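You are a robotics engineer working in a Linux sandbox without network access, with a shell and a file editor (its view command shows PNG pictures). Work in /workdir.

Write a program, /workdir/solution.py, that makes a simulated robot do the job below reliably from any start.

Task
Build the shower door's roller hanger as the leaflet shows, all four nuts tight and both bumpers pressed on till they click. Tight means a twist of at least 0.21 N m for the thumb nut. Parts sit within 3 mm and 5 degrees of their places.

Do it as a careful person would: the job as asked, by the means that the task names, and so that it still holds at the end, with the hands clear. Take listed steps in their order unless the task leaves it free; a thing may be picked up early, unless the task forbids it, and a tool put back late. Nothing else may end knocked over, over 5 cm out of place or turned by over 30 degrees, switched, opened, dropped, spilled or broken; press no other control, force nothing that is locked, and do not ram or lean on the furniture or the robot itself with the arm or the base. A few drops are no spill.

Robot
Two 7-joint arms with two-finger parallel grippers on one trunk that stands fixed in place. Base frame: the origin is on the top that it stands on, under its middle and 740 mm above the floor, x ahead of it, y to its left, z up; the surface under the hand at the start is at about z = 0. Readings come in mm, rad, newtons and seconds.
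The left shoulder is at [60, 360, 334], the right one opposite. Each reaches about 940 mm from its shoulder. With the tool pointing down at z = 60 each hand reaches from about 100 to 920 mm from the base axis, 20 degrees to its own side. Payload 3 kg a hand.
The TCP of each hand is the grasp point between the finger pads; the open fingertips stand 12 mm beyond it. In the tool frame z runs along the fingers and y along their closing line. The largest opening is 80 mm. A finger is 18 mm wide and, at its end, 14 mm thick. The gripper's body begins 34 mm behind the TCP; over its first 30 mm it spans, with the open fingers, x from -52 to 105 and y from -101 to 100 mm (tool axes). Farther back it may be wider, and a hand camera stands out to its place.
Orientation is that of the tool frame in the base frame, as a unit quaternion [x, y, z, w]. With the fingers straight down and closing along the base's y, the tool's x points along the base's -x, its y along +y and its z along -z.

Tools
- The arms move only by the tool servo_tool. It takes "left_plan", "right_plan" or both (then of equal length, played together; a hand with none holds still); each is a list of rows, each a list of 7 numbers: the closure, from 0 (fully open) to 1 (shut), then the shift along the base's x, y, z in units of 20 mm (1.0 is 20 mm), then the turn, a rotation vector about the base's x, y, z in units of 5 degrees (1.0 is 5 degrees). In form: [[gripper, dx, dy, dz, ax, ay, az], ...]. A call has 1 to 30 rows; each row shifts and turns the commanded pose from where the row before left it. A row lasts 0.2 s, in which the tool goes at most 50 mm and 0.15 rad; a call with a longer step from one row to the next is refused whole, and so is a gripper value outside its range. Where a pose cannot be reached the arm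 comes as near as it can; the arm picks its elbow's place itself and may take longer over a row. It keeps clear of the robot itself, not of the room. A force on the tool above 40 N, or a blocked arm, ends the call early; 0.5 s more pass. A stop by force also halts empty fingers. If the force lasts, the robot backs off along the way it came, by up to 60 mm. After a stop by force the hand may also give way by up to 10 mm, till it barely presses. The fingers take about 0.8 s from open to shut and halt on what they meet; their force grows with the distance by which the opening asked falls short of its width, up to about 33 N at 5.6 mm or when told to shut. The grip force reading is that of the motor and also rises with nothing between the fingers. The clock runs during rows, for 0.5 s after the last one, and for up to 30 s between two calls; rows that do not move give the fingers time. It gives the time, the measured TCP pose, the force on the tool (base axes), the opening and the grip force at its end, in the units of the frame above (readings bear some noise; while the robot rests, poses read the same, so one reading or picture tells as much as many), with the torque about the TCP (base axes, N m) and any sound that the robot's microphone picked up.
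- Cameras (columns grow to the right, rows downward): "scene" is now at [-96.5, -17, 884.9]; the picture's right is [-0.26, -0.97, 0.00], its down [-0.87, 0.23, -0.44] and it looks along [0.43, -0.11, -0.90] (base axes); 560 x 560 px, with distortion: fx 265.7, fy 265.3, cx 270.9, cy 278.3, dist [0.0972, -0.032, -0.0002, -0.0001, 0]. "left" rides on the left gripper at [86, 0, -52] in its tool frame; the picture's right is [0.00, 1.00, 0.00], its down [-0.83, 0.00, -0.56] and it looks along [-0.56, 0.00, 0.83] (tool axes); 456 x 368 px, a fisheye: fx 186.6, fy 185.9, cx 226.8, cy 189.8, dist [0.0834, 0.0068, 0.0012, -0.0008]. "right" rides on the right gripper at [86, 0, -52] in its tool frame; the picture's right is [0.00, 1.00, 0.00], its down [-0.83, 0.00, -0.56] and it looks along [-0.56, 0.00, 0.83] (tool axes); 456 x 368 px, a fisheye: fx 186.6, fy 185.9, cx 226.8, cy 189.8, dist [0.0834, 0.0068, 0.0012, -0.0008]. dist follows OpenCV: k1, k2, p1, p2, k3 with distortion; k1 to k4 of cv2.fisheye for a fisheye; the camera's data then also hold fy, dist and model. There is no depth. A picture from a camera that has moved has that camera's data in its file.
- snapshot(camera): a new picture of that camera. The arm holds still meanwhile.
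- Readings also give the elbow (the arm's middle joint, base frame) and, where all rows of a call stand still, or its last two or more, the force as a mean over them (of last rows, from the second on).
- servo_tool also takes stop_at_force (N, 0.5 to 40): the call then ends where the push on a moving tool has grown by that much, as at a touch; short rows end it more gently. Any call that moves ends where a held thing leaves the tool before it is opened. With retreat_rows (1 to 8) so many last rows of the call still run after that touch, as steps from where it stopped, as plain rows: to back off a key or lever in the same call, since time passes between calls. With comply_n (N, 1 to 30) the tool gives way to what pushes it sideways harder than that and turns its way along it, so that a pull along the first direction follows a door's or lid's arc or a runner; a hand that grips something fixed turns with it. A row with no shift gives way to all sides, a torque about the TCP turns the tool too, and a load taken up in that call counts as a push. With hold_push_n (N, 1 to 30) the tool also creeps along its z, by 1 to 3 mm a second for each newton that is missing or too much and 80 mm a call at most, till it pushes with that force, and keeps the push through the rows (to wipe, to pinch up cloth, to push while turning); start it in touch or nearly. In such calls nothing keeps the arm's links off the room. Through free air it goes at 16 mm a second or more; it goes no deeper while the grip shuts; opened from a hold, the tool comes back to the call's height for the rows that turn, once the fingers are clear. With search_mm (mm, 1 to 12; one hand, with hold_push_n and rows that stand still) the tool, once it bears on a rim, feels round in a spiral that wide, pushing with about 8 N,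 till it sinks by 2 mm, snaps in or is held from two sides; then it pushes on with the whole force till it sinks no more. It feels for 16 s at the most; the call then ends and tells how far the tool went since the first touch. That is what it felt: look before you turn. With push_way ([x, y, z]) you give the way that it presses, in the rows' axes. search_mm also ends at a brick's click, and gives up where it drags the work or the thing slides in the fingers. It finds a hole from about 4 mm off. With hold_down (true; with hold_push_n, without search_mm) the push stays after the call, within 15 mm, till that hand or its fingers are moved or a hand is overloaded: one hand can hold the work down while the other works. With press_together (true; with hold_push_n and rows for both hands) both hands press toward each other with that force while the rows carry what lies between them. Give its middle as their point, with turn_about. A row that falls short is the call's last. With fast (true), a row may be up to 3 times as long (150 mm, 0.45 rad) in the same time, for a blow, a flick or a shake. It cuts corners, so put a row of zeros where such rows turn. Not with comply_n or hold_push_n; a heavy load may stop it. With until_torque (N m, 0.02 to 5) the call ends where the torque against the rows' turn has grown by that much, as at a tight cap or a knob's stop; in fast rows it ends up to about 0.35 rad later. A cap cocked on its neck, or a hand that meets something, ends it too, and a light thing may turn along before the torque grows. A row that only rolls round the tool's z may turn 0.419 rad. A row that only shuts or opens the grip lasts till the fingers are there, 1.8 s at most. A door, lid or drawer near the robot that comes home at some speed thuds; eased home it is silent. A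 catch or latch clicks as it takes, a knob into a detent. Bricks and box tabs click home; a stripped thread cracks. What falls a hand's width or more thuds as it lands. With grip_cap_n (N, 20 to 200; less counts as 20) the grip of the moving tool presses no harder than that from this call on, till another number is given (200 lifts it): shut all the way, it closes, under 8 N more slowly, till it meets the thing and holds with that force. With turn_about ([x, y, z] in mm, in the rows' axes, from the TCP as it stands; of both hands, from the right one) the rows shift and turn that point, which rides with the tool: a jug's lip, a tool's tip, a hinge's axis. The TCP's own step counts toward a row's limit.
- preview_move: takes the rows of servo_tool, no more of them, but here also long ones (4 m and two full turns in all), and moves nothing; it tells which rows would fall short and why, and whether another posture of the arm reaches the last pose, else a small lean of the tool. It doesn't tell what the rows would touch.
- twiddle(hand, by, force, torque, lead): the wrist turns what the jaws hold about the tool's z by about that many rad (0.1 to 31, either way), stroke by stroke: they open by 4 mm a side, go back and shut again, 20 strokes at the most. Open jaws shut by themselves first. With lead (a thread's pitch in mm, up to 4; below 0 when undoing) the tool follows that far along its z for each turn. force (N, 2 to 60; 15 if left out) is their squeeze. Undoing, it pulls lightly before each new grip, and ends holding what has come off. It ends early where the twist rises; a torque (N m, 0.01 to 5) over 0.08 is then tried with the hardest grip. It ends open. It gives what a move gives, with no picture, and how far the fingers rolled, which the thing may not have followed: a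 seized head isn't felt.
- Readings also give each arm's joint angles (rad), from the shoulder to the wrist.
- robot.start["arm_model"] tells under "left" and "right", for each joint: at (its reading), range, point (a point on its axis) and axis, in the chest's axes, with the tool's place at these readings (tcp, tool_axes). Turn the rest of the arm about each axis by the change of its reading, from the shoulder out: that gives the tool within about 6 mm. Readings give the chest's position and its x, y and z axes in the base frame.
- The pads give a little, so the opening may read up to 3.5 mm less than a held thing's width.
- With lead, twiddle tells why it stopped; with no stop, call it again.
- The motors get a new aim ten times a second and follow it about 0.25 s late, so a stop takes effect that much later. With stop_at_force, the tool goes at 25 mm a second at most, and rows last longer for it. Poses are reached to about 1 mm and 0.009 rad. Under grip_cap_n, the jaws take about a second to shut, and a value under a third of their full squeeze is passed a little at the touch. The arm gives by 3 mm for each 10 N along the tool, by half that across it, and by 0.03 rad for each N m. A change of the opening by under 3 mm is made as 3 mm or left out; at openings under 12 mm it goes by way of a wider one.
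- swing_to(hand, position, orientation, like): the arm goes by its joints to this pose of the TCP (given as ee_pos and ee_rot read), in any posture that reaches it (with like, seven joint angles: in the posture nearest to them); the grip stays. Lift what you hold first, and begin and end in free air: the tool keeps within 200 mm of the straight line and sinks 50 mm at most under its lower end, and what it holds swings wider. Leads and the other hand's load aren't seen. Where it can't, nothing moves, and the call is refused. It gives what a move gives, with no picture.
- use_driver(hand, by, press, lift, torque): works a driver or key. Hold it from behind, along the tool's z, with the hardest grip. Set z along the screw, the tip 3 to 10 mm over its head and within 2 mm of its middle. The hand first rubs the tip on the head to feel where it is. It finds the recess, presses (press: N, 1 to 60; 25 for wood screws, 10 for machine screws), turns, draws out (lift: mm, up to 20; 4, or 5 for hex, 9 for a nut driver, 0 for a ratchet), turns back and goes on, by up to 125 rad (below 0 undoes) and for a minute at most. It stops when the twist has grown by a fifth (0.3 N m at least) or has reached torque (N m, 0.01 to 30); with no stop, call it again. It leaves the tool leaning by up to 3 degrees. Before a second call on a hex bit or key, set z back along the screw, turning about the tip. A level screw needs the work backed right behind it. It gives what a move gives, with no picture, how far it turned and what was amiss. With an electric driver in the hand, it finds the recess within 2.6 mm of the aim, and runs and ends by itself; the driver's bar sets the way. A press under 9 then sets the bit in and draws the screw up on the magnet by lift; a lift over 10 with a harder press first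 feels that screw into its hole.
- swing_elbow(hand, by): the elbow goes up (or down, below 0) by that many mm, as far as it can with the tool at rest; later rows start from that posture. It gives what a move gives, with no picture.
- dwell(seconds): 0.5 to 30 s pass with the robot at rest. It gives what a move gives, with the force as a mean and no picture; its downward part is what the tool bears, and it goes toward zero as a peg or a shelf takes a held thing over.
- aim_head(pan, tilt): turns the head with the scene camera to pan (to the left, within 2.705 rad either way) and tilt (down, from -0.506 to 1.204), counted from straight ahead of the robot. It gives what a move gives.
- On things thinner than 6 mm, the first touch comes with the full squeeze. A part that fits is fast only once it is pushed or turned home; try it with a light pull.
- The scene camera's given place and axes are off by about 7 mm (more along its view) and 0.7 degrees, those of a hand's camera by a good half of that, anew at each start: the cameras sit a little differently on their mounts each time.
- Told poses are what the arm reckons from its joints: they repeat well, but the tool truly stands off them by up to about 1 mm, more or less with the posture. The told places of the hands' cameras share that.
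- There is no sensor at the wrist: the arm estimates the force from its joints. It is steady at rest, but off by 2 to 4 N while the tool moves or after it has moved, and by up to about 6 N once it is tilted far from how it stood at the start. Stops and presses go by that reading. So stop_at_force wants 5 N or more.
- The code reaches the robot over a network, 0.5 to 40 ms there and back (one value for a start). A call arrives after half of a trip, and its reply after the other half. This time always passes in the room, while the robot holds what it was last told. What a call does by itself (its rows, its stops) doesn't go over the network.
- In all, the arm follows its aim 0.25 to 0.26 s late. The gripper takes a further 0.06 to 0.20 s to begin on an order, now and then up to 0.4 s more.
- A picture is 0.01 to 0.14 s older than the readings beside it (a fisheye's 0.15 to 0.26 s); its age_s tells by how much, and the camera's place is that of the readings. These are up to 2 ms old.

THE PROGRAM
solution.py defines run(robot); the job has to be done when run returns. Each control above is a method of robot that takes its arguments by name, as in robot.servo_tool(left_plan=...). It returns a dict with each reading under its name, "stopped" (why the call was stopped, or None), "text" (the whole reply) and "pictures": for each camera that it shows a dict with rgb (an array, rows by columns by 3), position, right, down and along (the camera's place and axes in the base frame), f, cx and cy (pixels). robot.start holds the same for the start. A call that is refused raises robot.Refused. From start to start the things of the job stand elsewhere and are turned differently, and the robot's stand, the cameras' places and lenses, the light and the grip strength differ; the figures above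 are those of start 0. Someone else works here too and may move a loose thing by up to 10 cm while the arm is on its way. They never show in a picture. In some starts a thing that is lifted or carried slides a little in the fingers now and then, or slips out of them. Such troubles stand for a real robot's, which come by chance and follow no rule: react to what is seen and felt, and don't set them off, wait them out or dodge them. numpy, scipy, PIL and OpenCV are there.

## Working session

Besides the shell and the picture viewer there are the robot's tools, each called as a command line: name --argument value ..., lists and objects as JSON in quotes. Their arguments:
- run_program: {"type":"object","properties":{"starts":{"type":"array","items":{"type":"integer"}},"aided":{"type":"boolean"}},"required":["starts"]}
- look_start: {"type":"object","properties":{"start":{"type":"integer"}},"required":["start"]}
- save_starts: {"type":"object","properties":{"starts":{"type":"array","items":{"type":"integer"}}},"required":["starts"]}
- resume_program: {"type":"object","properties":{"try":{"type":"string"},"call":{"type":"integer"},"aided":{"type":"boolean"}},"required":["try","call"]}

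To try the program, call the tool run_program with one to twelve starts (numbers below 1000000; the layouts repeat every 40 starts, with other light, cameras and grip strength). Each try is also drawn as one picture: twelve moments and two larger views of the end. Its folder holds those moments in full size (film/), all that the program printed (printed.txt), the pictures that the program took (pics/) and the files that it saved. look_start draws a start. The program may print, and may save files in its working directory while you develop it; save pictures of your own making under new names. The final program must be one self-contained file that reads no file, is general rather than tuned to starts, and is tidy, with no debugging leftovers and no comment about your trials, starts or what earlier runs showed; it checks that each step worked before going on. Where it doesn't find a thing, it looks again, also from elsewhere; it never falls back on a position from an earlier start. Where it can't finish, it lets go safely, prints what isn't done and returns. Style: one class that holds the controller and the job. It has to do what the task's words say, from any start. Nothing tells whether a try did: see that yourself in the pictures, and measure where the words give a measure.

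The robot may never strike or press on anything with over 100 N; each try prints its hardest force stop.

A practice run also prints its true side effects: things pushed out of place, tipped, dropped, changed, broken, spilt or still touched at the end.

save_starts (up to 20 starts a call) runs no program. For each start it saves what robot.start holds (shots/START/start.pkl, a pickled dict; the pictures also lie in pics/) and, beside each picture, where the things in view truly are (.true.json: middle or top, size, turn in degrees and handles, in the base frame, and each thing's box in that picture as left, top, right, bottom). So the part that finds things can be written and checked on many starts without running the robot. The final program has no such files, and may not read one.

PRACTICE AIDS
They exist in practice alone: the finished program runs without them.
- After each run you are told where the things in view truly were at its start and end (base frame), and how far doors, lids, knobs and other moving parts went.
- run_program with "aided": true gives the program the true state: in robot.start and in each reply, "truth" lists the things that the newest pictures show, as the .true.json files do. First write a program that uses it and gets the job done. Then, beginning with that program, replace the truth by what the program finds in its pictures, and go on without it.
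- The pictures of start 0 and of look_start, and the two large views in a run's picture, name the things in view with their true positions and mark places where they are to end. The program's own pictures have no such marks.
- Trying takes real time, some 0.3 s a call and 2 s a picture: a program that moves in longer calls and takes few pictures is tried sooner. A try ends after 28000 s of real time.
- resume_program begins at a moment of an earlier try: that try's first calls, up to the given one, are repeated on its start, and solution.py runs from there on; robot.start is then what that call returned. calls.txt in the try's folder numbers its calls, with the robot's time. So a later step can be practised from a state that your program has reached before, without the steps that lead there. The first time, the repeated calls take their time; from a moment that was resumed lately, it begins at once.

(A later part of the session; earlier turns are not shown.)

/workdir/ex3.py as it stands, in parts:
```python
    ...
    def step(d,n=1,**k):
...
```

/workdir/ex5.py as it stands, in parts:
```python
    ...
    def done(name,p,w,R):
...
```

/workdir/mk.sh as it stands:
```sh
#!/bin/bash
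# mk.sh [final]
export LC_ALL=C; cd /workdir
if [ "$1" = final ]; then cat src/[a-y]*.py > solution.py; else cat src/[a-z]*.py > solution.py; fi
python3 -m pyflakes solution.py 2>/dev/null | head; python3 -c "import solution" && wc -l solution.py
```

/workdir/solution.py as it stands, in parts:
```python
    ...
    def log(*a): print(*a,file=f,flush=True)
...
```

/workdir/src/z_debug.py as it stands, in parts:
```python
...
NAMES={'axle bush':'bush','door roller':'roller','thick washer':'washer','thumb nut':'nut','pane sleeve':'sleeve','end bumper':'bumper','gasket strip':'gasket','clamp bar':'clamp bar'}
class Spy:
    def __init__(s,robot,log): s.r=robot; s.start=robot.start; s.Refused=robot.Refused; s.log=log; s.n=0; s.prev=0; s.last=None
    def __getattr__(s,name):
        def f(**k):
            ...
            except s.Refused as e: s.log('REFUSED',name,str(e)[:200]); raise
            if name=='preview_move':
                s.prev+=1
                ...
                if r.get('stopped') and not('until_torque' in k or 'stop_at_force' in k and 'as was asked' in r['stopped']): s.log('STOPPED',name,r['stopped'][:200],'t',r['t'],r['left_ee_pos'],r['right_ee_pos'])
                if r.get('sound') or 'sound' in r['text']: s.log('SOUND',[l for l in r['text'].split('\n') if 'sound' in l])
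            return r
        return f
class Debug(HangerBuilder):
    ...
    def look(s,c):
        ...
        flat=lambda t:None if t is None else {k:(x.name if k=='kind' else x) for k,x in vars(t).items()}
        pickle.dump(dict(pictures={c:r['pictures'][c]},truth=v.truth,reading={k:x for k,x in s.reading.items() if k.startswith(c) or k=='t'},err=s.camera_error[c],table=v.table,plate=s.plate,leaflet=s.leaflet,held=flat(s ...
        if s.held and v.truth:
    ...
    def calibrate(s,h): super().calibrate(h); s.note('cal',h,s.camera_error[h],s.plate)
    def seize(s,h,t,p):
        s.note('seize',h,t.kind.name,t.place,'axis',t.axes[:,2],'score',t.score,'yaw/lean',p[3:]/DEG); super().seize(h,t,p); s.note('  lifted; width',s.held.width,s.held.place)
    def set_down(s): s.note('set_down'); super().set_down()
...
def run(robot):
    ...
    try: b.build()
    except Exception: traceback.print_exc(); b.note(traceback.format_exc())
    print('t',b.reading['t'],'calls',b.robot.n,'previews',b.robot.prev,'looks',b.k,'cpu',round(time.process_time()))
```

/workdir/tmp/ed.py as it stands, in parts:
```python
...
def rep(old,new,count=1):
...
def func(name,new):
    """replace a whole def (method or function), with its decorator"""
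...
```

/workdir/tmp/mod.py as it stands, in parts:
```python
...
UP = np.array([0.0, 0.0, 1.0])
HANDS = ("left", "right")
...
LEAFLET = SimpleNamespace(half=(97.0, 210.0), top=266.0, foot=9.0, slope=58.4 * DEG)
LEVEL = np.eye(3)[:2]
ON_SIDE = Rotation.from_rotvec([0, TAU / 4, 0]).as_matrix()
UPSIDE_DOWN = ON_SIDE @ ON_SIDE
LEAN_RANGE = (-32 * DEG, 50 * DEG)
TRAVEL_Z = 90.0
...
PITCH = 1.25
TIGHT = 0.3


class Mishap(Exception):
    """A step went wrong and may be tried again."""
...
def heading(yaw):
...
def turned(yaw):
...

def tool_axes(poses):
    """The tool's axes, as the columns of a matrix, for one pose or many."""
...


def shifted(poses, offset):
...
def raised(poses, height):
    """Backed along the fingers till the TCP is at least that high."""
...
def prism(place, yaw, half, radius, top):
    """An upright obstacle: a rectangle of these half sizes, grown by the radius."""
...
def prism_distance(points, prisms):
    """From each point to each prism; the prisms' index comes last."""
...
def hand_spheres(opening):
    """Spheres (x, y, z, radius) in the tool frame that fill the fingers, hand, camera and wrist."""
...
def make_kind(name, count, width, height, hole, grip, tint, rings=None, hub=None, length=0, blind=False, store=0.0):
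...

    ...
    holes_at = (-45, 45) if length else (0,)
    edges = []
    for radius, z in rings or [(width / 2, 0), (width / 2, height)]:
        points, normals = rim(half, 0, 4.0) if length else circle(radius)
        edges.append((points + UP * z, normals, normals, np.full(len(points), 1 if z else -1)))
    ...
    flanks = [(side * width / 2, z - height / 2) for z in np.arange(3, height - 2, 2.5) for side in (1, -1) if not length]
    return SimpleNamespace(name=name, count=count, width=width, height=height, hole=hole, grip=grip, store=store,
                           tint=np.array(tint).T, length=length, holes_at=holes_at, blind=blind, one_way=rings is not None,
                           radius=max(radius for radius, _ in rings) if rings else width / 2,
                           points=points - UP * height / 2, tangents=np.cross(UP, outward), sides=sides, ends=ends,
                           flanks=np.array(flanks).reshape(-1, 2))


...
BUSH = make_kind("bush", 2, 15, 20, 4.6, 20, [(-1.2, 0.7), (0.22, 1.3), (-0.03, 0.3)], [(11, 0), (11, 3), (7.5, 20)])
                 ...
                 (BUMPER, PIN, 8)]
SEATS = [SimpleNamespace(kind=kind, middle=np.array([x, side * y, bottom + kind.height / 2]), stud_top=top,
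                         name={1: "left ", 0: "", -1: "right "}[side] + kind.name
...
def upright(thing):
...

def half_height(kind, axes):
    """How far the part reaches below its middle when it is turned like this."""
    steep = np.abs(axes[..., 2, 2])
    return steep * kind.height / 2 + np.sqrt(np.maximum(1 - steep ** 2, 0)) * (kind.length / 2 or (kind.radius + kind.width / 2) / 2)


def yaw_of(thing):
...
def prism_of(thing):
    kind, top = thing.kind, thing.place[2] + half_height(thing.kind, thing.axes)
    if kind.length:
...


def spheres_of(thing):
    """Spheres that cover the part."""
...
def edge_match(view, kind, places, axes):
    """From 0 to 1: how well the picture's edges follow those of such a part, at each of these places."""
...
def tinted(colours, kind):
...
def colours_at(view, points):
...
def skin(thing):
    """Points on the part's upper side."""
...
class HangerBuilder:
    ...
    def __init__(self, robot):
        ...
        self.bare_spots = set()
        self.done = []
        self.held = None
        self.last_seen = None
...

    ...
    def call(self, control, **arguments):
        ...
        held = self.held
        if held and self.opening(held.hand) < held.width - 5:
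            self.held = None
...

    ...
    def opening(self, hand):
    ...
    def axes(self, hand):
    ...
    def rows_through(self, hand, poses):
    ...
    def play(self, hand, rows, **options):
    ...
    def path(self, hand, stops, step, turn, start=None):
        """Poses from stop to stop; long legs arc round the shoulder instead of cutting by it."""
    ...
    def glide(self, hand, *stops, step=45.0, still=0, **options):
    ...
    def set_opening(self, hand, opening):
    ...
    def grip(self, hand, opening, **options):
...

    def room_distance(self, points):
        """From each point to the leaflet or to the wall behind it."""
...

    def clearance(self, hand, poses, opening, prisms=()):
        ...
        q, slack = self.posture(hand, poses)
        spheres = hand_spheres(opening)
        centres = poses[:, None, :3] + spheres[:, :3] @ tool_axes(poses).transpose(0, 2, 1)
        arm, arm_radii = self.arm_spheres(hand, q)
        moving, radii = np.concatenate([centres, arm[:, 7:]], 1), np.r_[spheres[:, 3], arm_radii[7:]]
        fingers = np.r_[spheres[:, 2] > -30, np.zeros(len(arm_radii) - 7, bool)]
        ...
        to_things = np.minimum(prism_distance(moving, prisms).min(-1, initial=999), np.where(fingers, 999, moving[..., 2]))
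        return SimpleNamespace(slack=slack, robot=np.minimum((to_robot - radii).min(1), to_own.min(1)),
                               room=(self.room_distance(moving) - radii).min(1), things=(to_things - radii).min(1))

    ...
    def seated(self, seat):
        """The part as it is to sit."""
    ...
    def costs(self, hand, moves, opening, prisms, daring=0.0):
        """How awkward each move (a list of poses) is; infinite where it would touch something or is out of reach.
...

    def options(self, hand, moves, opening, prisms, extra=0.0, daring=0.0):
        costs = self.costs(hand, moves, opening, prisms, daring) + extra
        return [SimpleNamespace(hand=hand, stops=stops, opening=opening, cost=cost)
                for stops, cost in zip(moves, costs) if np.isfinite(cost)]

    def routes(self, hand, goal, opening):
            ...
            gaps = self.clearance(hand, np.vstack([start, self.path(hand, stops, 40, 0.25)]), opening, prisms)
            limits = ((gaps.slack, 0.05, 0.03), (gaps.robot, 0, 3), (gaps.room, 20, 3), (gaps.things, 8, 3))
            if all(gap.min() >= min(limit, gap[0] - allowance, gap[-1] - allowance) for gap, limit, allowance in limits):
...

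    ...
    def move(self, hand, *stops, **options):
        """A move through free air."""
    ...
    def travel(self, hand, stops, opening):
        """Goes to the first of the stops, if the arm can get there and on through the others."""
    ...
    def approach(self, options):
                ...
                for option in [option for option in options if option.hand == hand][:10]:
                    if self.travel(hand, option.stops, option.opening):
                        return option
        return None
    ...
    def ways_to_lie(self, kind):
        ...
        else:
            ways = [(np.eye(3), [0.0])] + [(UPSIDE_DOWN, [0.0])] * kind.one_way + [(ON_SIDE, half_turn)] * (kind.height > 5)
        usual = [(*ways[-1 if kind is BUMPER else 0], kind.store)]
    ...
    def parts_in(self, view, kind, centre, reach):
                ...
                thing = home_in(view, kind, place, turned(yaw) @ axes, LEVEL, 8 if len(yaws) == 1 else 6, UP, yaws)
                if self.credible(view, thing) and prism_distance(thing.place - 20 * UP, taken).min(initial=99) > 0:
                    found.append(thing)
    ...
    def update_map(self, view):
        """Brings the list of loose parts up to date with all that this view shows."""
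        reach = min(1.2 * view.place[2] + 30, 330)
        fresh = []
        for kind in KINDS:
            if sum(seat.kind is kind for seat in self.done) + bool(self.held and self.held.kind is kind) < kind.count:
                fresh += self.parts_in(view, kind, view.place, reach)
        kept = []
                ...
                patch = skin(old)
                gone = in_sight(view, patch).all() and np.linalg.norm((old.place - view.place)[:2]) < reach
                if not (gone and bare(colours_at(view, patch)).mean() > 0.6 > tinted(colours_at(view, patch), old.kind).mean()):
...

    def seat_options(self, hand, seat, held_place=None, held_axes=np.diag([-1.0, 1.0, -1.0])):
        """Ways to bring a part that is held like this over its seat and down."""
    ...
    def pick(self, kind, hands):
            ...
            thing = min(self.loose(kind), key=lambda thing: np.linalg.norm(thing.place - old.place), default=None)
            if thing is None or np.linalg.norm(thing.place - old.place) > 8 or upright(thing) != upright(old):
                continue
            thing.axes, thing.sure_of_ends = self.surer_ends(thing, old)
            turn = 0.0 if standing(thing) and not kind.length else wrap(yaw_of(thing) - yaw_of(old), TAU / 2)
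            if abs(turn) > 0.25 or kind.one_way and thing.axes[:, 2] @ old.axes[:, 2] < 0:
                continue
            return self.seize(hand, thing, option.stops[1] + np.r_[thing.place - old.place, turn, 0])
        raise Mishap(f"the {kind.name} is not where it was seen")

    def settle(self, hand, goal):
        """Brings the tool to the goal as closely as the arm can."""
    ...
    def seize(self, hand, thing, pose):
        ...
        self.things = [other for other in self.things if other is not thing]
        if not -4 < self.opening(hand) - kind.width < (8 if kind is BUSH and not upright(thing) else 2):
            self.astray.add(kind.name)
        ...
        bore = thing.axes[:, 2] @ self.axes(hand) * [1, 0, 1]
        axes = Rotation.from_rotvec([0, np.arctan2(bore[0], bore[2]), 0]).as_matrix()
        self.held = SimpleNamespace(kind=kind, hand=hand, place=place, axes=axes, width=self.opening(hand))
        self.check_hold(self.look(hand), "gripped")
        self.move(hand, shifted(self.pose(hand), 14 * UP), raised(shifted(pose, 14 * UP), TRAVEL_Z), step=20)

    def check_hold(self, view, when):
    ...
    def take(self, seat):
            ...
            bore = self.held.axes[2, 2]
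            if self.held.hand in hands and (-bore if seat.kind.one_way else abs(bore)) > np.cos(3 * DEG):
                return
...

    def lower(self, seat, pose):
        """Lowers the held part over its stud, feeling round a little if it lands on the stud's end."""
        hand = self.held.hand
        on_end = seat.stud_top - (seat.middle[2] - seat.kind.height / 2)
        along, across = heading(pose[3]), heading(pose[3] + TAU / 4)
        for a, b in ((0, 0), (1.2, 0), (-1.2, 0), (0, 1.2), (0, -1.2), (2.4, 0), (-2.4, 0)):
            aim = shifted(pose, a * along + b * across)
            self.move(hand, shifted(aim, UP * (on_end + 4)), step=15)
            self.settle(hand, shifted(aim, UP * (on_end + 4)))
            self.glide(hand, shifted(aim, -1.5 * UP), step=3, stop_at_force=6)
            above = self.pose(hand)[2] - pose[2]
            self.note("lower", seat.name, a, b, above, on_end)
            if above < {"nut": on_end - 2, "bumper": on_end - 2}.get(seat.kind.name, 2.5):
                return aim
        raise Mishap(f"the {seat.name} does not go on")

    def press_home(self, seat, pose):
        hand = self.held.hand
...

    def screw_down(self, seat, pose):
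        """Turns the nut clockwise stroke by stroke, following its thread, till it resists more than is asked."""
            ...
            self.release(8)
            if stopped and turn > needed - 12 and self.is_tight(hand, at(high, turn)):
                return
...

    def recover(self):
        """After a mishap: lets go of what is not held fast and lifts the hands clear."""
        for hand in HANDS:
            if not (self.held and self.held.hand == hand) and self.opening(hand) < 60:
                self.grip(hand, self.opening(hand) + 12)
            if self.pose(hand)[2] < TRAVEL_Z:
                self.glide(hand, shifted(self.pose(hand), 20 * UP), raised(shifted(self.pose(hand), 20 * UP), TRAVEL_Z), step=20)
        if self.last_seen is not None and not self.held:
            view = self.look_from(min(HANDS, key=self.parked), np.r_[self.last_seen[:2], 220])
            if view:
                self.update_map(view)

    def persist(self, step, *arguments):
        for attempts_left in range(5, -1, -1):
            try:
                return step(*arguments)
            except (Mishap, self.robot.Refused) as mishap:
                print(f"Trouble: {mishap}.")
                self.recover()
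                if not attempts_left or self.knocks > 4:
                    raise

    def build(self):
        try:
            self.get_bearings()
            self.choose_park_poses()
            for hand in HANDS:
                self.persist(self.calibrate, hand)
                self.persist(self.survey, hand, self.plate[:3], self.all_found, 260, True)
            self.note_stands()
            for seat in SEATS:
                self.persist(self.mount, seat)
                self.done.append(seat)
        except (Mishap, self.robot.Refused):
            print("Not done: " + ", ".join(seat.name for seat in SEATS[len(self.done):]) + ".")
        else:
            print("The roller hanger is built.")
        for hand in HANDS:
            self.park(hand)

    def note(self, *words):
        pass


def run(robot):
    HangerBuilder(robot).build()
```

View /workdir/tmp/o.png

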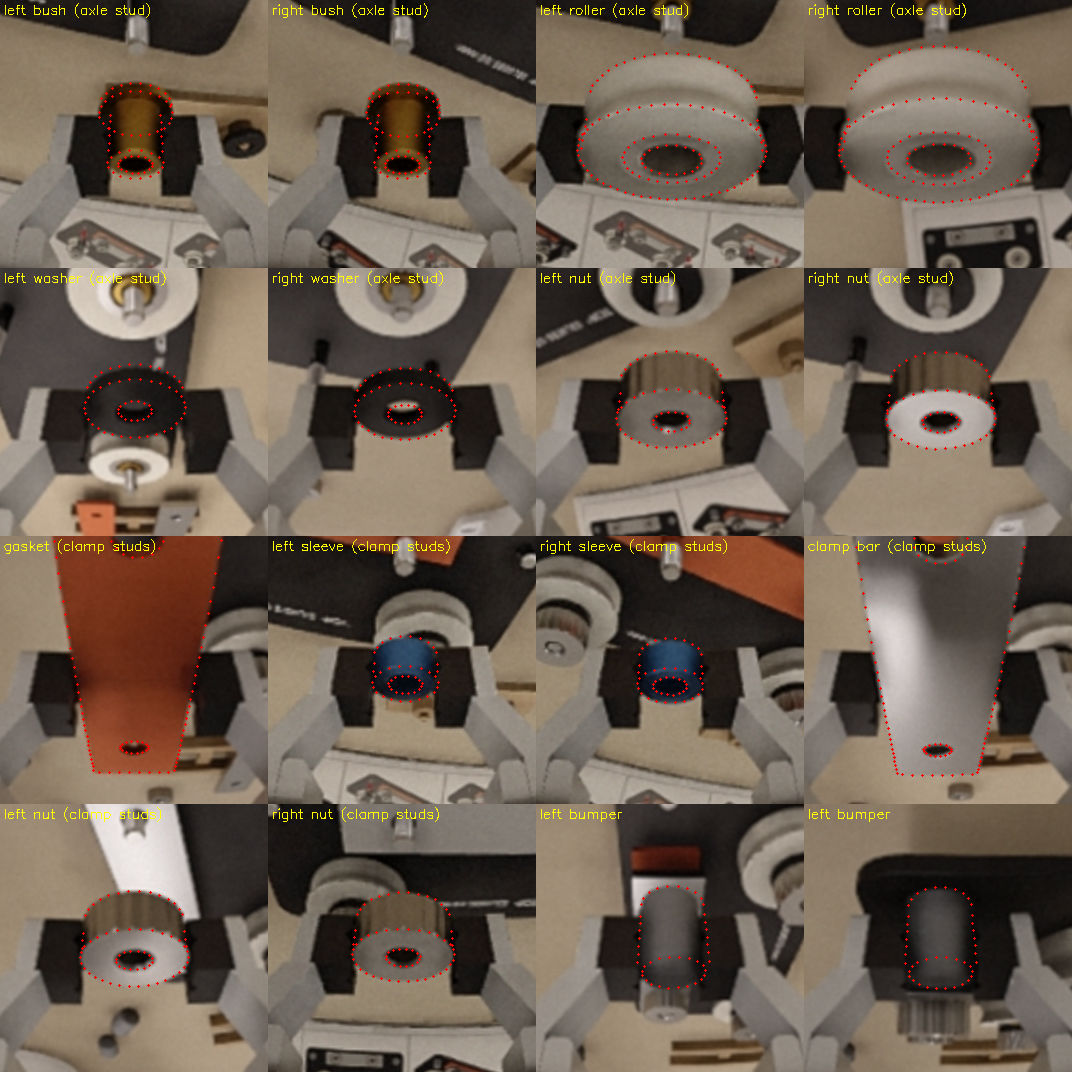

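```bash
cd /workdir; grep -n -A22 "press 25" runs/016_start0/log.txt | cut -c1-150 | grep -v "left_\|right_\|chest" | head; python3 - <<'E'
import sys; sys.path.insert(0,'tmp')
from ed import *
# --- separate wall and leaflet, held part in the clearance
func('room_distance','''
    def leaflet_distance(self, points):
        x, y, yaw = self.leaflet
        foot = np.array([x, y, LEAFLET.foot])
        outline = prism(foot + LEAFLET.half[0] * heading(yaw), yaw, LEAFLET.half, 0, LEAFLET.top)
        normal = np.cos(LEAFLET.slope) * UP - np.sin(LEAFLET.slope) * heading(yaw)
        return np.maximum(prism_distance(points, outline)[..., 0], (points - foot) @ normal)

    def wall_distance(self, points):
        """A wall may stand right behind the leaflet."""
        return 2 * LEAFLET.half[0] - (points[..., :2] - self.leaflet[:2]) @ heading(self.plate[3])[:2]

    def room_distance(self, points):
        return np.minimum(self.leaflet_distance(points), self.wall_distance(points))
''')
rep('''        spheres = hand_spheres(opening)
        centres = poses''','''        spheres = hand_spheres(opening)
        load = spheres_of(self.held) if self.held and self.held.hand == hand and self.held.kind.length else spheres[:0]
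        spheres = np.vstack([load, spheres])
        centres = poses''')
rep('''        return SimpleNamespace(slack=slack, robot=np.minimum((to_robot - radii).min(1), to_own.min(1)),
                               room=(self.room_distance(moving) - radii).min(1), things=(to_things - radii).min(1))''',
'''        leaflet, wall = ((distance(moving) - radii).min(1) for distance in (self.leaflet_distance, self.wall_distance))
        return SimpleNamespace(slack=slack, robot=np.minimum((to_robot - radii).min(1), to_own.min(1)), leaflet=leaflet,
                               wall=wall, room=np.minimum(leaflet, wall), things=(to_things - radii)[:, len(load):].min(1))''')
rep("(gaps.room, 20, 3), (gaps.things, 8, 3))","(gaps.leaflet, 20, 3), (gaps.wall, 20, 3),\n                      (gaps.things, 8, 3))")
# --- variety in retries
rep('''        costs = self.costs(hand, moves, opening, prisms, daring) + extra
''','''        costs = self.costs(hand, moves, opening, prisms, daring) + extra
        for pose in self.visited[hand]:
            costs += 1.5 * np.all(np.abs(moves[:, -1] - pose) < [20, 20, 20, 0.4, 0.15], 1)
''')
rep('''                    if self.travel(hand, option.stops, option.opening):
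''','''                    self.visited[hand].append(option.stops[-1])
                    if self.travel(hand, option.stops, option.opening):
''')
rep('''    def options(self, hand, moves, opening, prisms, extra=0.0, daring=0.0):
''','''    def options(self, hand, moves, opening, prisms, extra=0.0, daring=0.0):
        """The moves that can be made. Those like one that was tried for this step before cost more."""
''')
rep('''        self.done = []
''','''        self.visited = {hand: [] for hand in HANDS}
        self.done = []
        self.begun = None
''')
rep('''        if held and self.opening(held.hand) < held.width - 5:''','''        if held and (self.opening(held.hand) < held.width - 5 or "left the tool" in (reply["stopped"] or "")):''')
# --- map centre
rep('''        reach = min(1.2 * view.place[2] + 30, 330)
''','''        centre, reach = (view.place + self.pose(view.camera)[:3]) / 2, min(1.2 * view.place[2] + 60, 330)
''')
rep("fresh += self.parts_in(view, kind, view.place, reach)","fresh += self.parts_in(view, kind, centre, reach)")
rep("np.linalg.norm((old.place - view.place)[:2]) < reach","np.linalg.norm((old.place - centre)[:2]) < reach")
E
cd tmp; cat > t1.py <<'E'
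from views import *
ims=[]
for f in ['016_start2/v039_set_down','016_start2/v040_look_from','016_start2/v041_pick','016_start2/v083_pick','016_start2/v084_pick','016_start2/v086_pick','016_start3/v028_pick','016_start3/v030_pick','016_start2/v020_set_down','016_start2/v032_set_down']:
    b,v=state('/workdir/runs/'+f+'.pkl'); b.things=[]; b.update_map(v)
    k='bush' if 'start2' in f else 'roller'
    T=[t for t in v.truth if NAMES.get(t['name'])==k]
    print(f,[(t.place,t.axes[:,2],round(t.score,2)) for t in b.loose(KIND[k])],[(t['centre'],t['tilt']) for t in T])
    P=b.pose(v.camera); c=P[:3]+tool_axes(P)[:,2]*50
    ims.append(crop(v,c,b.things,half=90,scale=2,text=f))
sheet(ims,'/workdir/tmp/o.png',4)
E
python3 t1.py
```

```text
260:1149 #832 press 25 0.01 t: 1149.3
277-left joints allow a turn about the tool's z of: [3.84, -3.491]
280-head pan, tilt: [-0.262, 1.114]
281-heard: snap
282-stopped in row 12 (left hand): the force on the tool changed by as much as was asked; the commanded pose now lies on the row's line, as far along 
016_start2/v039_set_down [] [([241.0, 238.0, 10.0], 180), ([356.0, 120.0, 18.0], 0)]
016_start2/v040_look_from [(array([239.83, 237.27,  10.  ]), array([ 0.,  0., -1.]), np.float64(0.77))] [([241.0, 238.0, 10.0], 180), ([356.0, 120.0, 18.0], 0)]
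016_start2/v041_pick [(array([237.62, 237.33,  10.  ]), array([ 0.,  0., -1.]), np.float64(0.46))] [([241.0, 238.0, 10.0], 180), ([356.0, 120.0, 18.0], 0)]
016_start2/v083_pick [(array([238.73, 237.57,  10.  ]), array([ 0.,  0., -1.]), np.float64(0.48))] [([241.0, 238.0, 10.0], 180), ([356.0, 120.0, 18.0], 0)]
016_start2/v084_pick [] [([241.0, 238.0, 10.0], 180), ([356.0, 120.0, 18.0], 0)]
016_start2/v086_pick [(array([238.79, 238.05,  10.  ]), array([ 0.,  0., -1.]), np.float64(0.46))] [([241.0, 238.0, 10.0], 180), ([356.0, 120.0, 18.0], 0)]
016_start3/v028_pick [(array([75.33, 84.83,  8.  ]), array([0., 0., 1.]), np.float64(0.57))] [([75.0, 85.0, 8.0], 0), ([306.0, 171.0, 19.0], 0)]
016_start3/v030_pick [(array([75.25, 84.52,  8.  ]), array([0., 0., 1.]), np.float64(0.56))] [([75.0, 85.0, 8.0], 0), ([306.0, 171.0, 19.0], 0)]
016_start2/v020_set_down [(array([200.31, -40.3 ,  10.  ]), array([0., 0., 1.]), np.float64(0.59))] [([236.0, 424.0, 10.0], 0), ([200.0, -40.0, 10.0], 0)]
016_start2/v032_set_down [(array([200.57, -40.12,  10.  ]), array([0., 0., 1.]), np.float64(0.58))] [([200.0, -40.0, 10.0], 0), ([356.0, 120.0, 18.0], 0)]
```

View /workdir/tmp/o.png

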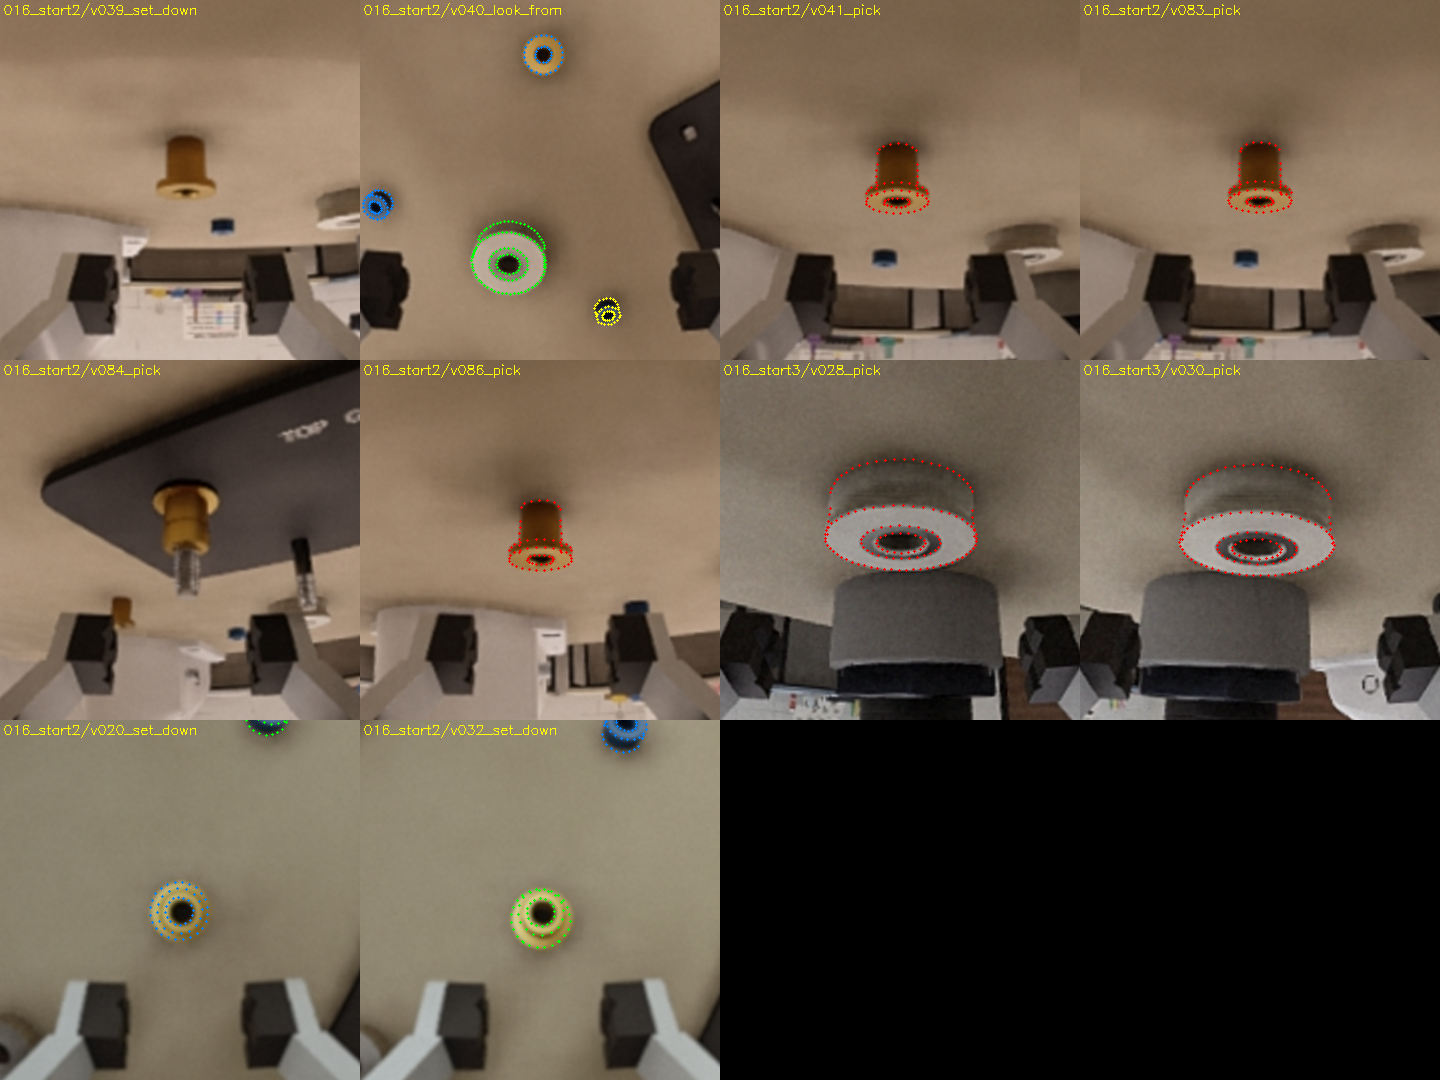

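```bash
cd /workdir/tmp; cat > t1.py <<'E'
from views import *
ims=[]
for f in ['016_start2/v035_look_from','016_start2/v036_pick','016_start2/v037_seize','016_start2/v038_set_down','016_start2/v082_look_from']:
    b,v=state('/workdir/runs/'+f+'.pkl'); b.things=[]; 
    T=[t for t in v.truth if NAMES.get(t['name'])=='bush']
    L=b.parts_in(v,BUSH,v.place,250) if not b.held else [b.carried()]
    print(f,[(t.place,t.axes[:,2],round(getattr(t,'score',0),2)) for t in L],[(t['centre'],t['tilt'],t['yaw']) for t in T])
    c=L[0].place if '082' not in f else np.array([356,120,18.])
    ims.append(crop(v,c,L,half=36,scale=4,text=f))
    ims.append(crop(v,c,[],half=36,scale=4,text=f))
sheet(ims,'/workdir/tmp/o.png',4)
E
python3 t1.py
```

```text
016_start2/v035_look_from [(array([229.59, -28.97,  10.  ]), array([ 0.,  0., -1.]), np.float64(0.31)), (array([233.06, -26.28,   9.25]), array([-0.96, -0.28,  0.  ]), np.float64(0.32))] [([230.0, -26.0, 9.0], 102, -66.0), ([356.0, 120.0, 18.0], 0, -178.0)]
016_start2/v036_pick [(array([228.99, -26.5 ,  10.  ]), array([ 0.,  0., -1.]), np.float64(0.31)), (array([231.16, -25.46,   9.25]), array([-0.89, -0.46,  0.  ]), np.float64(0.39))] [([230.0, -26.0, 9.0], 102, -66.0), ([356.0, 120.0, 18.0], 0, -178.0)]
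016_start2/v037_seize [(array([230.48, -24.12,   9.26]), array([-0.89, -0.46, -0.  ]), 0)] [([230.0, -25.0, 9.0], 102, -69.0), ([356.0, 120.0, 18.0], 0, -178.0)]
016_start2/v038_set_down [(array([240.65, 240.36,  56.89]), array([-0.28, -0.01,  0.96]), 0)] [([241.0, 240.0, 58.0], 174, -98.0), ([356.0, 120.0, 18.0], 0, -178.0)]
016_start2/v082_look_from [(array([239.84, 237.44,  10.  ]), array([0., 0., 1.]), np.float64(0.46)), (array([239.84, 237.44,  10.  ]), array([0., 0., 1.]), np.float64(0.46)), (array([239.84, 237.24,  10.  ]), array([ 0.,  0., -1.]), np.float64(0.77)), (array([345.95, 127.7 ,  18.  ]), array([ 0.,  0., -1.]), np.float64(0.34)), (array([243.18, 235.99,   9.25]), array([0.21, 0.98, 0.  ]), np.float64(0.31))] [([241.0, 238.0, 10.0], 180, -98.0), ([356.0, 120.0, 18.0], 0, -178.0)]
```

View /workdir/tmp/o.png

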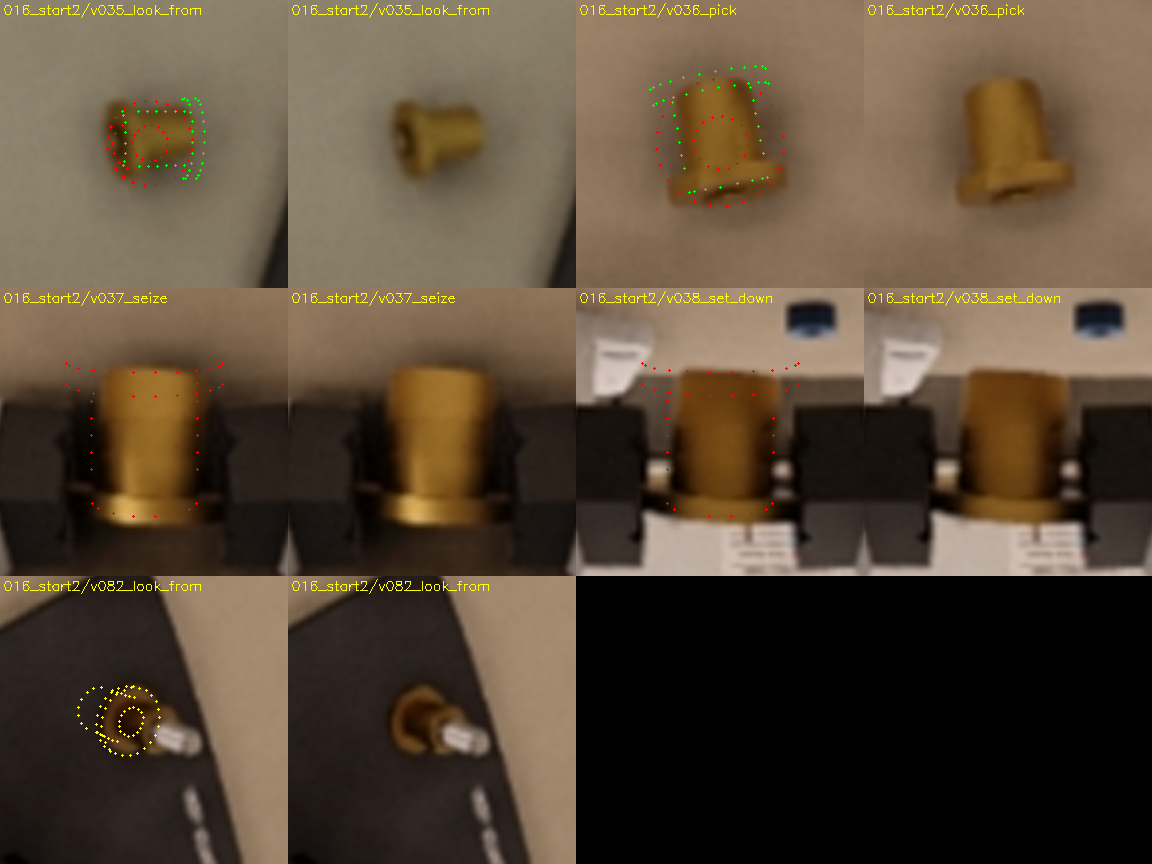

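```bash
cd /workdir; python3 - <<'E'
import sys; sys.path.insert(0,'tmp')
from ed import *
rep('''ON_SIDE = Rotation.from_rotvec([0, TAU / 4, 0]).as_matrix()
UPSIDE_DOWN = ON_SIDE @ ON_SIDE
''','''UPSIDE_DOWN = np.diag([-1.0, 1.0, -1.0])
''')
rep("TIGHT = 0.3\n","TIGHT = 0.24\nPROBES = sorted(((1.2 * a + 0.6 * (b % 2), 1.05 * b) for a in range(-2, 3) for b in range(-2, 3)),\n                key=lambda probe: np.hypot(probe[0] - 0.1, 1.2 * probe[1]))[:16]\n")
rep('''def tool_axes(poses):''','''def tipped(angle):
    return Rotation.from_rotvec([0, angle, 0]).as_matrix()


def tool_axes(poses):''')
rep('''    edges = []
    for radius, z in rings or [(width / 2, 0), (width / 2, height)]:
''','''    rings, edges = np.array(rings or [(width / 2, 0), (width / 2, height)], float), []
    taper = np.arctan2(rings[-2, 0] - rings[-1, 0], rings[-1, 1] - rings[-2, 1])
    for radius, z in rings:
''')
rep('''blind=blind, one_way=rings is not None,
                           radius=max(radius for radius, _ in rings) if rings else width / 2,
''','''blind=blind, one_way=taper > 0,
                           radius=rings[:, 0].max(), rings=rings - [0, height / 2], on_side=tipped(TAU / 4 + taper),
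''')
func('half_height','''
def half_height(kind, axes):
    """How far the part reaches below its middle when it is turned like this."""
    steep = axes[..., 2, 2:]
    return np.max(np.sqrt(np.maximum(1 - steep ** 2, 0)) * (kind.length / 2 or kind.rings[:, 0]) - steep * kind.rings[:, 1], -1)
''')
rep("thing.place[2] + half_height(thing.kind, thing.axes)","thing.place[2] + half_height(thing.kind, -thing.axes)")
rep("[(ON_SIDE, half_turn)]","[(kind.on_side, half_turn)]")
rep("axes = Rotation.from_rotvec([0, np.arctan2(bore[0], bore[2]), 0]).as_matrix()","axes = tipped(np.arctan2(bore[0], bore[2]))")
rep("held_axes=np.diag([-1.0, 1.0, -1.0])","held_axes=UPSIDE_DOWN")
rep("prism_distance(thing.place - 20 * UP, taken).min(initial=99) > 0","prism_distance(thing.place * [1, 1, 0], taken).min(initial=99) > 6")
rep('''    return SimpleNamespace(name=name''','''    return SimpleNamespace(name=name''')
rep('''SEATS = [SimpleNamespace(kind=kind, middle=np.array([x, side * y, bottom + kind.height / 2]), stud_top=top,''',
    '''SEATS = [SimpleNamespace(kind=kind, middle=np.array([x, side * y, bottom + kind.height / 2]), on_end=top - bottom,''')
# pick / seize
rep('''            return self.seize(hand, thing, option.stops[1] + np.r_[thing.place - old.place, turn, 0])
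''','''            self.seize(hand, thing, option.stops[1] + np.r_[thing.place - old.place, turn, 0])
            self.check_hold(self.look(hand), "gripped")
            return self.lift(hand)
''')
rep('''            if thing is None or np.linalg.norm(thing.place - old.place) > 8 or upright(thing) != upright(old):
                continue
''','''            if thing is None or np.linalg.norm(thing.place - old.place) > 8 or upright(thing) != upright(old):
                self.astray.add(kind.name)
                continue
''')
rep("if not -4 < self.opening(hand)","if not -5 < self.opening(hand)")
rep('''        self.held = SimpleNamespace(kind=kind, hand=hand, place=place, axes=axes, width=self.opening(hand))
        self.check_hold(self.look(hand), "gripped")
        self.move(hand, shifted(self.pose(hand), 14 * UP), raised(shifted(pose, 14 * UP), TRAVEL_Z), step=20)
''','''        self.held = SimpleNamespace(kind=kind, hand=hand, place=place, axes=axes, width=self.opening(hand), doubtful=False)

    def lift(self, hand):
        clear = shifted(self.pose(hand), 14 * UP)
        self.move(hand, clear, raised(clear, TRAVEL_Z), step=20)
''')
rep('''            if self.held.hand in hands and (-bore if seat.kind.one_way else abs(bore)) > np.cos(3 * DEG):''',
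'''            level = (-bore if seat.kind.one_way else abs(bore)) > np.cos(3 * DEG)
            if level and self.held.hand in hands and not self.held.doubtful:''')
func('lower','''
    def lower(self, seat, pose):
        """Lowers the held part over its stud, feeling round a little if it lands on the stud's end."""
        hand = self.held.hand
        entered = seat.on_end - {"nut": 2.2, "bumper": 0.8}.get(seat.kind.name, 5)
        for along, across in PROBES:
            aim = shifted(pose, turned(pose[3]) @ [along, across, 0])
            self.glide(hand, shifted(aim, UP * (seat.on_end + 4)), step=15)
            self.settle(hand, shifted(aim, UP * (seat.on_end + 4)))
            self.glide(hand, shifted(aim, -1.5 * UP), step=3, stop_at_force=6)
            self.note("lower", seat.name, along, across, self.pose(hand)[2] - pose[2], seat.on_end)
            if self.pose(hand)[2] - pose[2] < entered:
                return aim
        self.held.doubtful = True
        raise Mishap(f"the {seat.name} does not go on")
''')
func('press_home','''
    def push(self, hand, pose, force):
        """Pushes down toward this pose till the force has grown by so much; tells whether something clicked."""
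        reply = self.glide(hand, shifted(pose, -force / 2.5 * UP), step=1.5, stop_at_force=force)
        self.note("push", force, self.pose(hand)[2] - pose[2], reply.get("heard"))
        return any(sound in reply["text"] for sound in ("snap", "click"))

    def press_home(self, hand, seat, pose):
        """Presses the bumper on in the grip and then, if it has not clicked, with the shut fingertips on its top."""
        if self.push(hand, pose, 25):
            return
        on_top = np.r_[pose[:2], self.seated(seat).place[2] + BUMPER.height / 2 + 12, pose[3:]]
        self.grip(hand, BUMPER.width + 10)
        self.move(hand, shifted(on_top, UP * (seat.on_end + 6)), step=15)
        self.grip(hand, 0)
        if not self.push(hand, on_top, 34) and self.pose(hand)[2] - on_top[2] > 2:
            raise Mishap(f"the {seat.name} did not click")
''')
func('roll','''
    def roll(self, hand, pose):
        """Turns the tool about its own axis to this pose, and returns how far it turned."""
        start = self.pose(hand)
        count = max(1, int(np.ceil(abs(pose[3] - start[3]) / 0.4)))
        self.play(hand, self.rows_through(hand, np.linspace(start, pose, count + 1)[1:]))
        return abs(self.pose(hand)[3] - start[3])
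''')
func('screw_down','''
    def screw_down(self, hand, seat, pose):
        """Turns the nut clockwise in long strokes, following its thread, till it stands the twist that makes it tight."""
        low, high = self.turning_range(hand, pose, seat)
        start, turn = self.pose(hand)[2], 0.0
        due = max(start - pose[2], 0) / PITCH * TAU + 4

        def at(yaw, turn):
            return np.r_[pose[:2], max(start - turn * PITCH / TAU, pose[2]), yaw, pose[4]]

        for _ in range(60):
            stroke = np.clip(due - turn, 2, None).clip(0, max(self.pose(hand)[3] - low, 0))
            turn += self.roll(hand, at(self.pose(hand)[3] - stroke, turn + stroke))
            self.note("stroke", stroke, turn, due, self.pose(hand)[:3] - pose[:3], self.reading[hand + "_wrist_force"])
            self.grip(hand, NUT.width + 8)
            if turn > due - 0.2:
                self.roll(hand, at(np.clip(self.pose(hand)[3], min(low + 1.2, high), max(high - 0.5, low + 0.6)), turn))
                reply = self.call("twiddle", hand=hand, by=0.6, force=60, torque=TIGHT, lead=PITCH)
                self.note("twiddle", reply["stopped"], reply.get("fingers rolled"), reply.get("strokes"))
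                self.set_opening(hand, self.opening(hand))
                if "torque asked" in (reply["stopped"] or ""):
                    return
                if turn > due + 20:
                    break
            self.roll(hand, at(min(high, low + max(due - turn, 2)), turn))
            self.grip(hand, 0)
        raise Mishap(f"the {seat.name} does not tighten")
''')
func('is_tight','')
func('sits','''
    def height_on_stud(self, seat, view):
        """How far above its seat the view shows the part on its stud, or None if it shows no such part there."""
        self.measure_plate(view)
        part = self.seated(seat)
        offsets = np.mgrid[-0.8:0.9:0.8, -0.8:0.9:0.8, -1:seat.on_end + 1:0.5].reshape(3, -1).T
        scores = edge_match(view, seat.kind, part.place + offsets, part.axes) - 0.002 * offsets[:, 2]
        part.place = part.place + offsets[scores.argmax()]
        tint = tinted(colours_at(view, skin(part)), seat.kind).mean()
        self.note("on stud", seat.name, scores.max(), offsets[scores.argmax()], tint)
        return offsets[scores.argmax(), 2] if scores.max() > 0.28 and tint > 0.4 else None

    def find_on_stud(self, seat):
        """After a mishap the part may be on its stud already. If so: a hand, the pose at the seat and the height."""
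        for _ in range(2):
            option = self.approach([option for hand in self.hands_for(seat) for option in self.seat_options(hand, seat)])
            if option is None:
                break
            view = self.look(option.hand)
            if not self.measure_plate(view):
                self.find_plate_again(option.hand)
                continue
            height = self.height_on_stud(seat, view)
            if height is not None:
                pose = np.r_[self.seated(seat).place[:2], option.stops[1][2:]]
                return option.hand, pose, height
        return None
''')
func('mount','''
    def fasten(self, seat, pose):
        """Takes the held part, which is on its stud, all the way home and lets go of it."""
        hand, self.held = self.held.hand, None
        if seat.kind is NUT:
            self.screw_down(hand, seat, pose)
        elif seat.kind is BUMPER:
            self.press_home(hand, seat, pose)
        elif self.pose(hand)[2] - pose[2] > 1.5:
            self.push(hand, pose, 10)
        if 3 < self.opening(hand) < seat.kind.width + 5:
            self.grip(hand, seat.kind.width + 9)
        self.move(hand, shifted(self.pose(hand), UP * (TRAVEL_Z - self.pose(hand)[2])), step=20)
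        height = self.height_on_stud(seat, self.look(hand))
        if height is None or height > 3:
            raise Mishap(f"the {seat.name} is not seen in its seat")
        self.fastened = seat

    def mount(self, seat):
        found = self.find_on_stud(seat) if self.begun is seat and not self.held else None
        self.begun = seat
        if found:
            hand, pose, height = found
            if height < 2.5 and seat.kind is not NUT:
                return
            part = self.seated(seat)
            part.place = part.place + UP * height
            self.seize(hand, part, shifted(pose, UP * height))
        else:
            self.take(seat)
            pose = self.lower(seat, self.hover(seat))
        self.fasten(seat, pose)
''')
rep("        self.fastened = seat\n","")
func('recover','''
    def recover(self):
        """After a mishap: opens the fingers that carry nothing, lifts the hands clear and looks where it happened."""
        for hand in HANDS:
            if not (self.held and self.held.hand == hand) and self.opening(hand) < 60:
                self.grip(hand, self.opening(hand) + 10)
            if self.pose(hand)[2] < TRAVEL_Z - 5:
                self.lift(hand)
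        if self.last_seen is not None and not self.held:
            view = self.look_from(min(HANDS, key=self.parked), np.r_[self.last_seen[:2], 220])
            if view:
                self.update_map(view)
''')
func('persist','''
    def persist(self, step, *arguments):
        """Tries a step, and again after each mishap as long as that seems safe."""
        for hand in HANDS:
            self.visited[hand].clear()
        for attempt in range(10):
            try:
                if attempt:
                    self.recover()
                return step(*arguments)
            except (Mishap, self.robot.Refused) as mishap:
                print(f"Trouble: {mishap}.")
                if self.knocks > 4:
                    break
        raise Mishap("a step failed again and again")

    def withdraw(self):
        """Puts down what a hand still holds and takes both hands out of the way."""
        if self.held:
            hand = self.held.hand
            try:
                self.set_down()
            except Mishap:
                if self.held:
                    self.glide(hand, self.pose(hand) * [1, 1, 0, 1, 1], step=5, stop_at_force=6)
                    self.release(12)
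        self.last_seen = None
        self.recover()
        for hand in HANDS:
            self.park(hand)
''')
func('build','''
    def build(self):
        try:
            for hand in HANDS:
                self.move(hand, raised(self.pose(hand), LEAFLET.top + 70))
            self.get_bearings()
            self.choose_park_poses()
            for hand in HANDS:
                self.persist(self.calibrate, hand)
                self.persist(self.survey, hand, self.plate[:3], self.all_found, 260, True)
            self.note_stands()
            for seat in SEATS:
                self.persist(self.mount, seat)
                self.done.append(seat)
                self.last_seen = None
            print("The roller hanger is built.")
        except (Mishap, self.robot.Refused) as mishap:
            print(f"Giving up: {mishap}. Not done: " + ", ".join(seat.name for seat in SEATS[len(self.done):]) + ".")
        if self.park_poses:
            try:
                self.withdraw()
            except (Mishap, self.robot.Refused) as mishap:
                print(f"The hands are not out of the way: {mishap}.")
''')
rep("    def seize(s,h,t,p):\n        s.note('seize',h,t.kind.name,t.place,'axis',t.axes[:,2],'score',t.score,","    def seize(s,h,t,p):\n        s.note('seize',h,t.kind.name,t.place,'axis',t.axes[:,2],'score',getattr(t,'score',0),")
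rep("'  lifted; width'","'  width'")
rep("if r.get('sound') or 'sound' in r['text']: s.log('SOUND',[l for l in r['text'].split('\\n') if 'sound' in l])","if 'heard' in r['text']: s.log('SOUND',[l for l in r['text'].split('\\n') if 'heard' in l])")
rep("astray=set(s.astray),","astray=set(s.astray),stands=s.stands,")
E
./mk.sh; python3 -c "
import solution as s; print(s.PROBES)
for k in s.KINDS: print(k.name,k.one_way,s.half_height(k,k.on_side),s.half_height(k,s.np.eye(3)))"; cd tmp; python3 t1.py
```

```text
1512 solution.py
[(0.0, 0.0), (1.2, 0.0), (-1.2, 0.0), (0.6, -1.05), (0.6, 1.05), (-0.6, -1.05), (-0.6, 1.05), (1.7999999999999998, -1.05), (1.7999999999999998, 1.05), (-1.7999999999999998, -1.05), (-1.7999999999999998, 1.05), (2.4, 0.0), (-2.4, 0.0), (0.0, -2.1), (0.0, 2.1), (1.2, -2.1)]
gasket False 70.0 2.0
clamp bar False 70.0 3.0
roller False 25.0 8.0
washer False 13.5 2.5
bush True 9.362457031129757 10.0
sleeve False 9.000000000000002 5.0
nut False 14.000000000000002 6.0
bumper True 8.363970179353055 11.0Traceback (most recent call last):
  File "/workdir/tmp/t1.py", line 6, in <module>
    L=b.parts_in(v,BUSH,v.place,250) if not b.held else [b.carried()]
      ~~~~~~~~~~^^^^^^^^^^^^^^^^^^^^
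  File "/workdir/tmp/mod.py", line 912, in parts_in
    for axes, yaws, floor in self.ways_to_lie(kind):
                             ~~~~~~~~~~~~~~~~^^^^^^
  File "/workdir/tmp/mod.py", line 904, in ways_to_lie
    ways = [(np.eye(3), [0.0])] + [(UPSIDE_DOWN, [0.0])] * kind.one_way + [(kind.on_side, half_turn)] * (kind.height > 5)
                                  ~~~~~~~~~~~~~~~~~~~~~~~^~~~~~~~~~~~~~
TypeError: can't multiply sequence by non-int of type 'numpy.bool'
```

```bash
cd /workdir; python3 - <<'E'
import sys; sys.path.insert(0,'tmp')
from ed import *
rep("one_way=taper > 0","one_way=bool(taper > 0)")
rep("1.2 * probe[1]))[:16]","1.2 * probe[1]))[:15]")
rep('''        entered = seat.on_end - {"nut": 2.2, "bumper": 0.8}.get(seat.kind.name, 5)''','''        entered = {"nut": seat.on_end - 2.2, "bumper": seat.on_end - 0.8}.get(seat.kind.name, 11)''')
E
./mk.sh; cd tmp; python3 t1.py; cat dets.py | head -40
```

```text
1512 solution.py
016_start2/v035_look_from [(array([229.59, -28.97,  10.  ]), array([ 0.,  0., -1.]), np.float64(0.31)), (array([232.  , -26.09,   9.36]), array([ 0.88,  0.42, -0.2 ]), np.float64(0.4))] [([230.0, -26.0, 9.0], 102, -66.0), ([356.0, 120.0, 18.0], 0, -178.0)]
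016_start2/v036_pick [(array([228.99, -26.5 ,  10.  ]), array([ 0.,  0., -1.]), np.float64(0.31)), (array([229.28, -26.62,   9.36]), array([ 0.88,  0.44, -0.2 ]), np.float64(0.41))] [([230.0, -26.0, 9.0], 102, -66.0), ([356.0, 120.0, 18.0], 0, -178.0)]
016_start2/v037_seize [(array([230.48, -24.12,   9.26]), array([-0.89, -0.46, -0.  ]), 0)] [([230.0, -25.0, 9.0], 102, -69.0), ([356.0, 120.0, 18.0], 0, -178.0)]
016_start2/v038_set_down [(array([240.65, 240.36,  56.89]), array([-0.28, -0.01,  0.96]), 0)] [([241.0, 240.0, 58.0], 174, -98.0), ([356.0, 120.0, 18.0], 0, -178.0)]
016_start2/v082_look_from [(array([239.84, 237.44,  10.  ]), array([0., 0., 1.]), np.float64(0.46)), (array([239.84, 237.44,  10.  ]), array([0., 0., 1.]), np.float64(0.46)), (array([239.84, 237.24,  10.  ]), array([ 0.,  0., -1.]), np.float64(0.77))] [([241.0, 238.0, 10.0], 180, -98.0), ([356.0, 120.0, 18.0], 0, -178.0)]
from det import *
res=pickle.load(open('tmp/det0.pkl','rb'))+pickle.load(open('tmp/det1.pkl','rb')); print('time',np.percentile([r[4] for r in res],[50,95]))
for name,kind in NAME.items():
    tp=[];fp=[];n=miss=0
    for f,eye,T,D,_,S in res:
        for d in D:
            if d.kind!=kind.name or d.sight<.9: continue
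            t=min(T,key=lambda t:np.linalg.norm(d.place[:2]-t['centre'][:2])); e=np.linalg.norm(d.place[:2]-t['centre'][:2])
            row=[d.score,d.tint,d.bare,d.hole,e]
            (tp if t['name']==name and e<8 else fp).append((row,f[-26:],t['name'] if e<30 else '',d.place.round()))
        for t in S:
            if t['name']==name and np.linalg.norm((eye-t['centre'])[:2])<1.1*eye[2]:
                n+=1; miss+=not any(d.kind==kind.name and np.linalg.norm(d.place[:2]-t['centre'][:2])<8 for d in D)
    print(name,'n',n,'miss',miss,'fp',len(fp)); print(np.percentile([r[0] for r in tp],[1,5,50,95,99],0).T.round(2).tolist())
    for r in sorted(fp,key=lambda r:-r[0][0]*(r[0][1]>.5))[:5]: print('    ',np.array(r[0]),*r[1:])
```

```bash
cd /workdir; python3 - <<'E'
import sys; sys.path.insert(0,'tmp')
from ed import *
rep("            s.n+=1\n","            s.n+=1\n            if s.t>CAP: raise TimeoutError('cap')\n")
rep("s.prev=0; s.last=None","s.prev=0; s.last=None; s.t=0")
rep("            if name=='preview_move':","            s.t=r.get('t',s.t)\n            if name=='preview_move':")
rep("class Spy:","CAP=1750\nclass Spy:")
rep("    except Exception: traceback.print_exc(); b.note(traceback.format_exc())","    except TimeoutError: print('CAP at',SEATS[len(b.done)].name)\n    except Exception: print(traceback.format_exc()[-600:]); b.note(traceback.format_exc())")
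E
./mk.sh
```

```text
1516 solution.py
```

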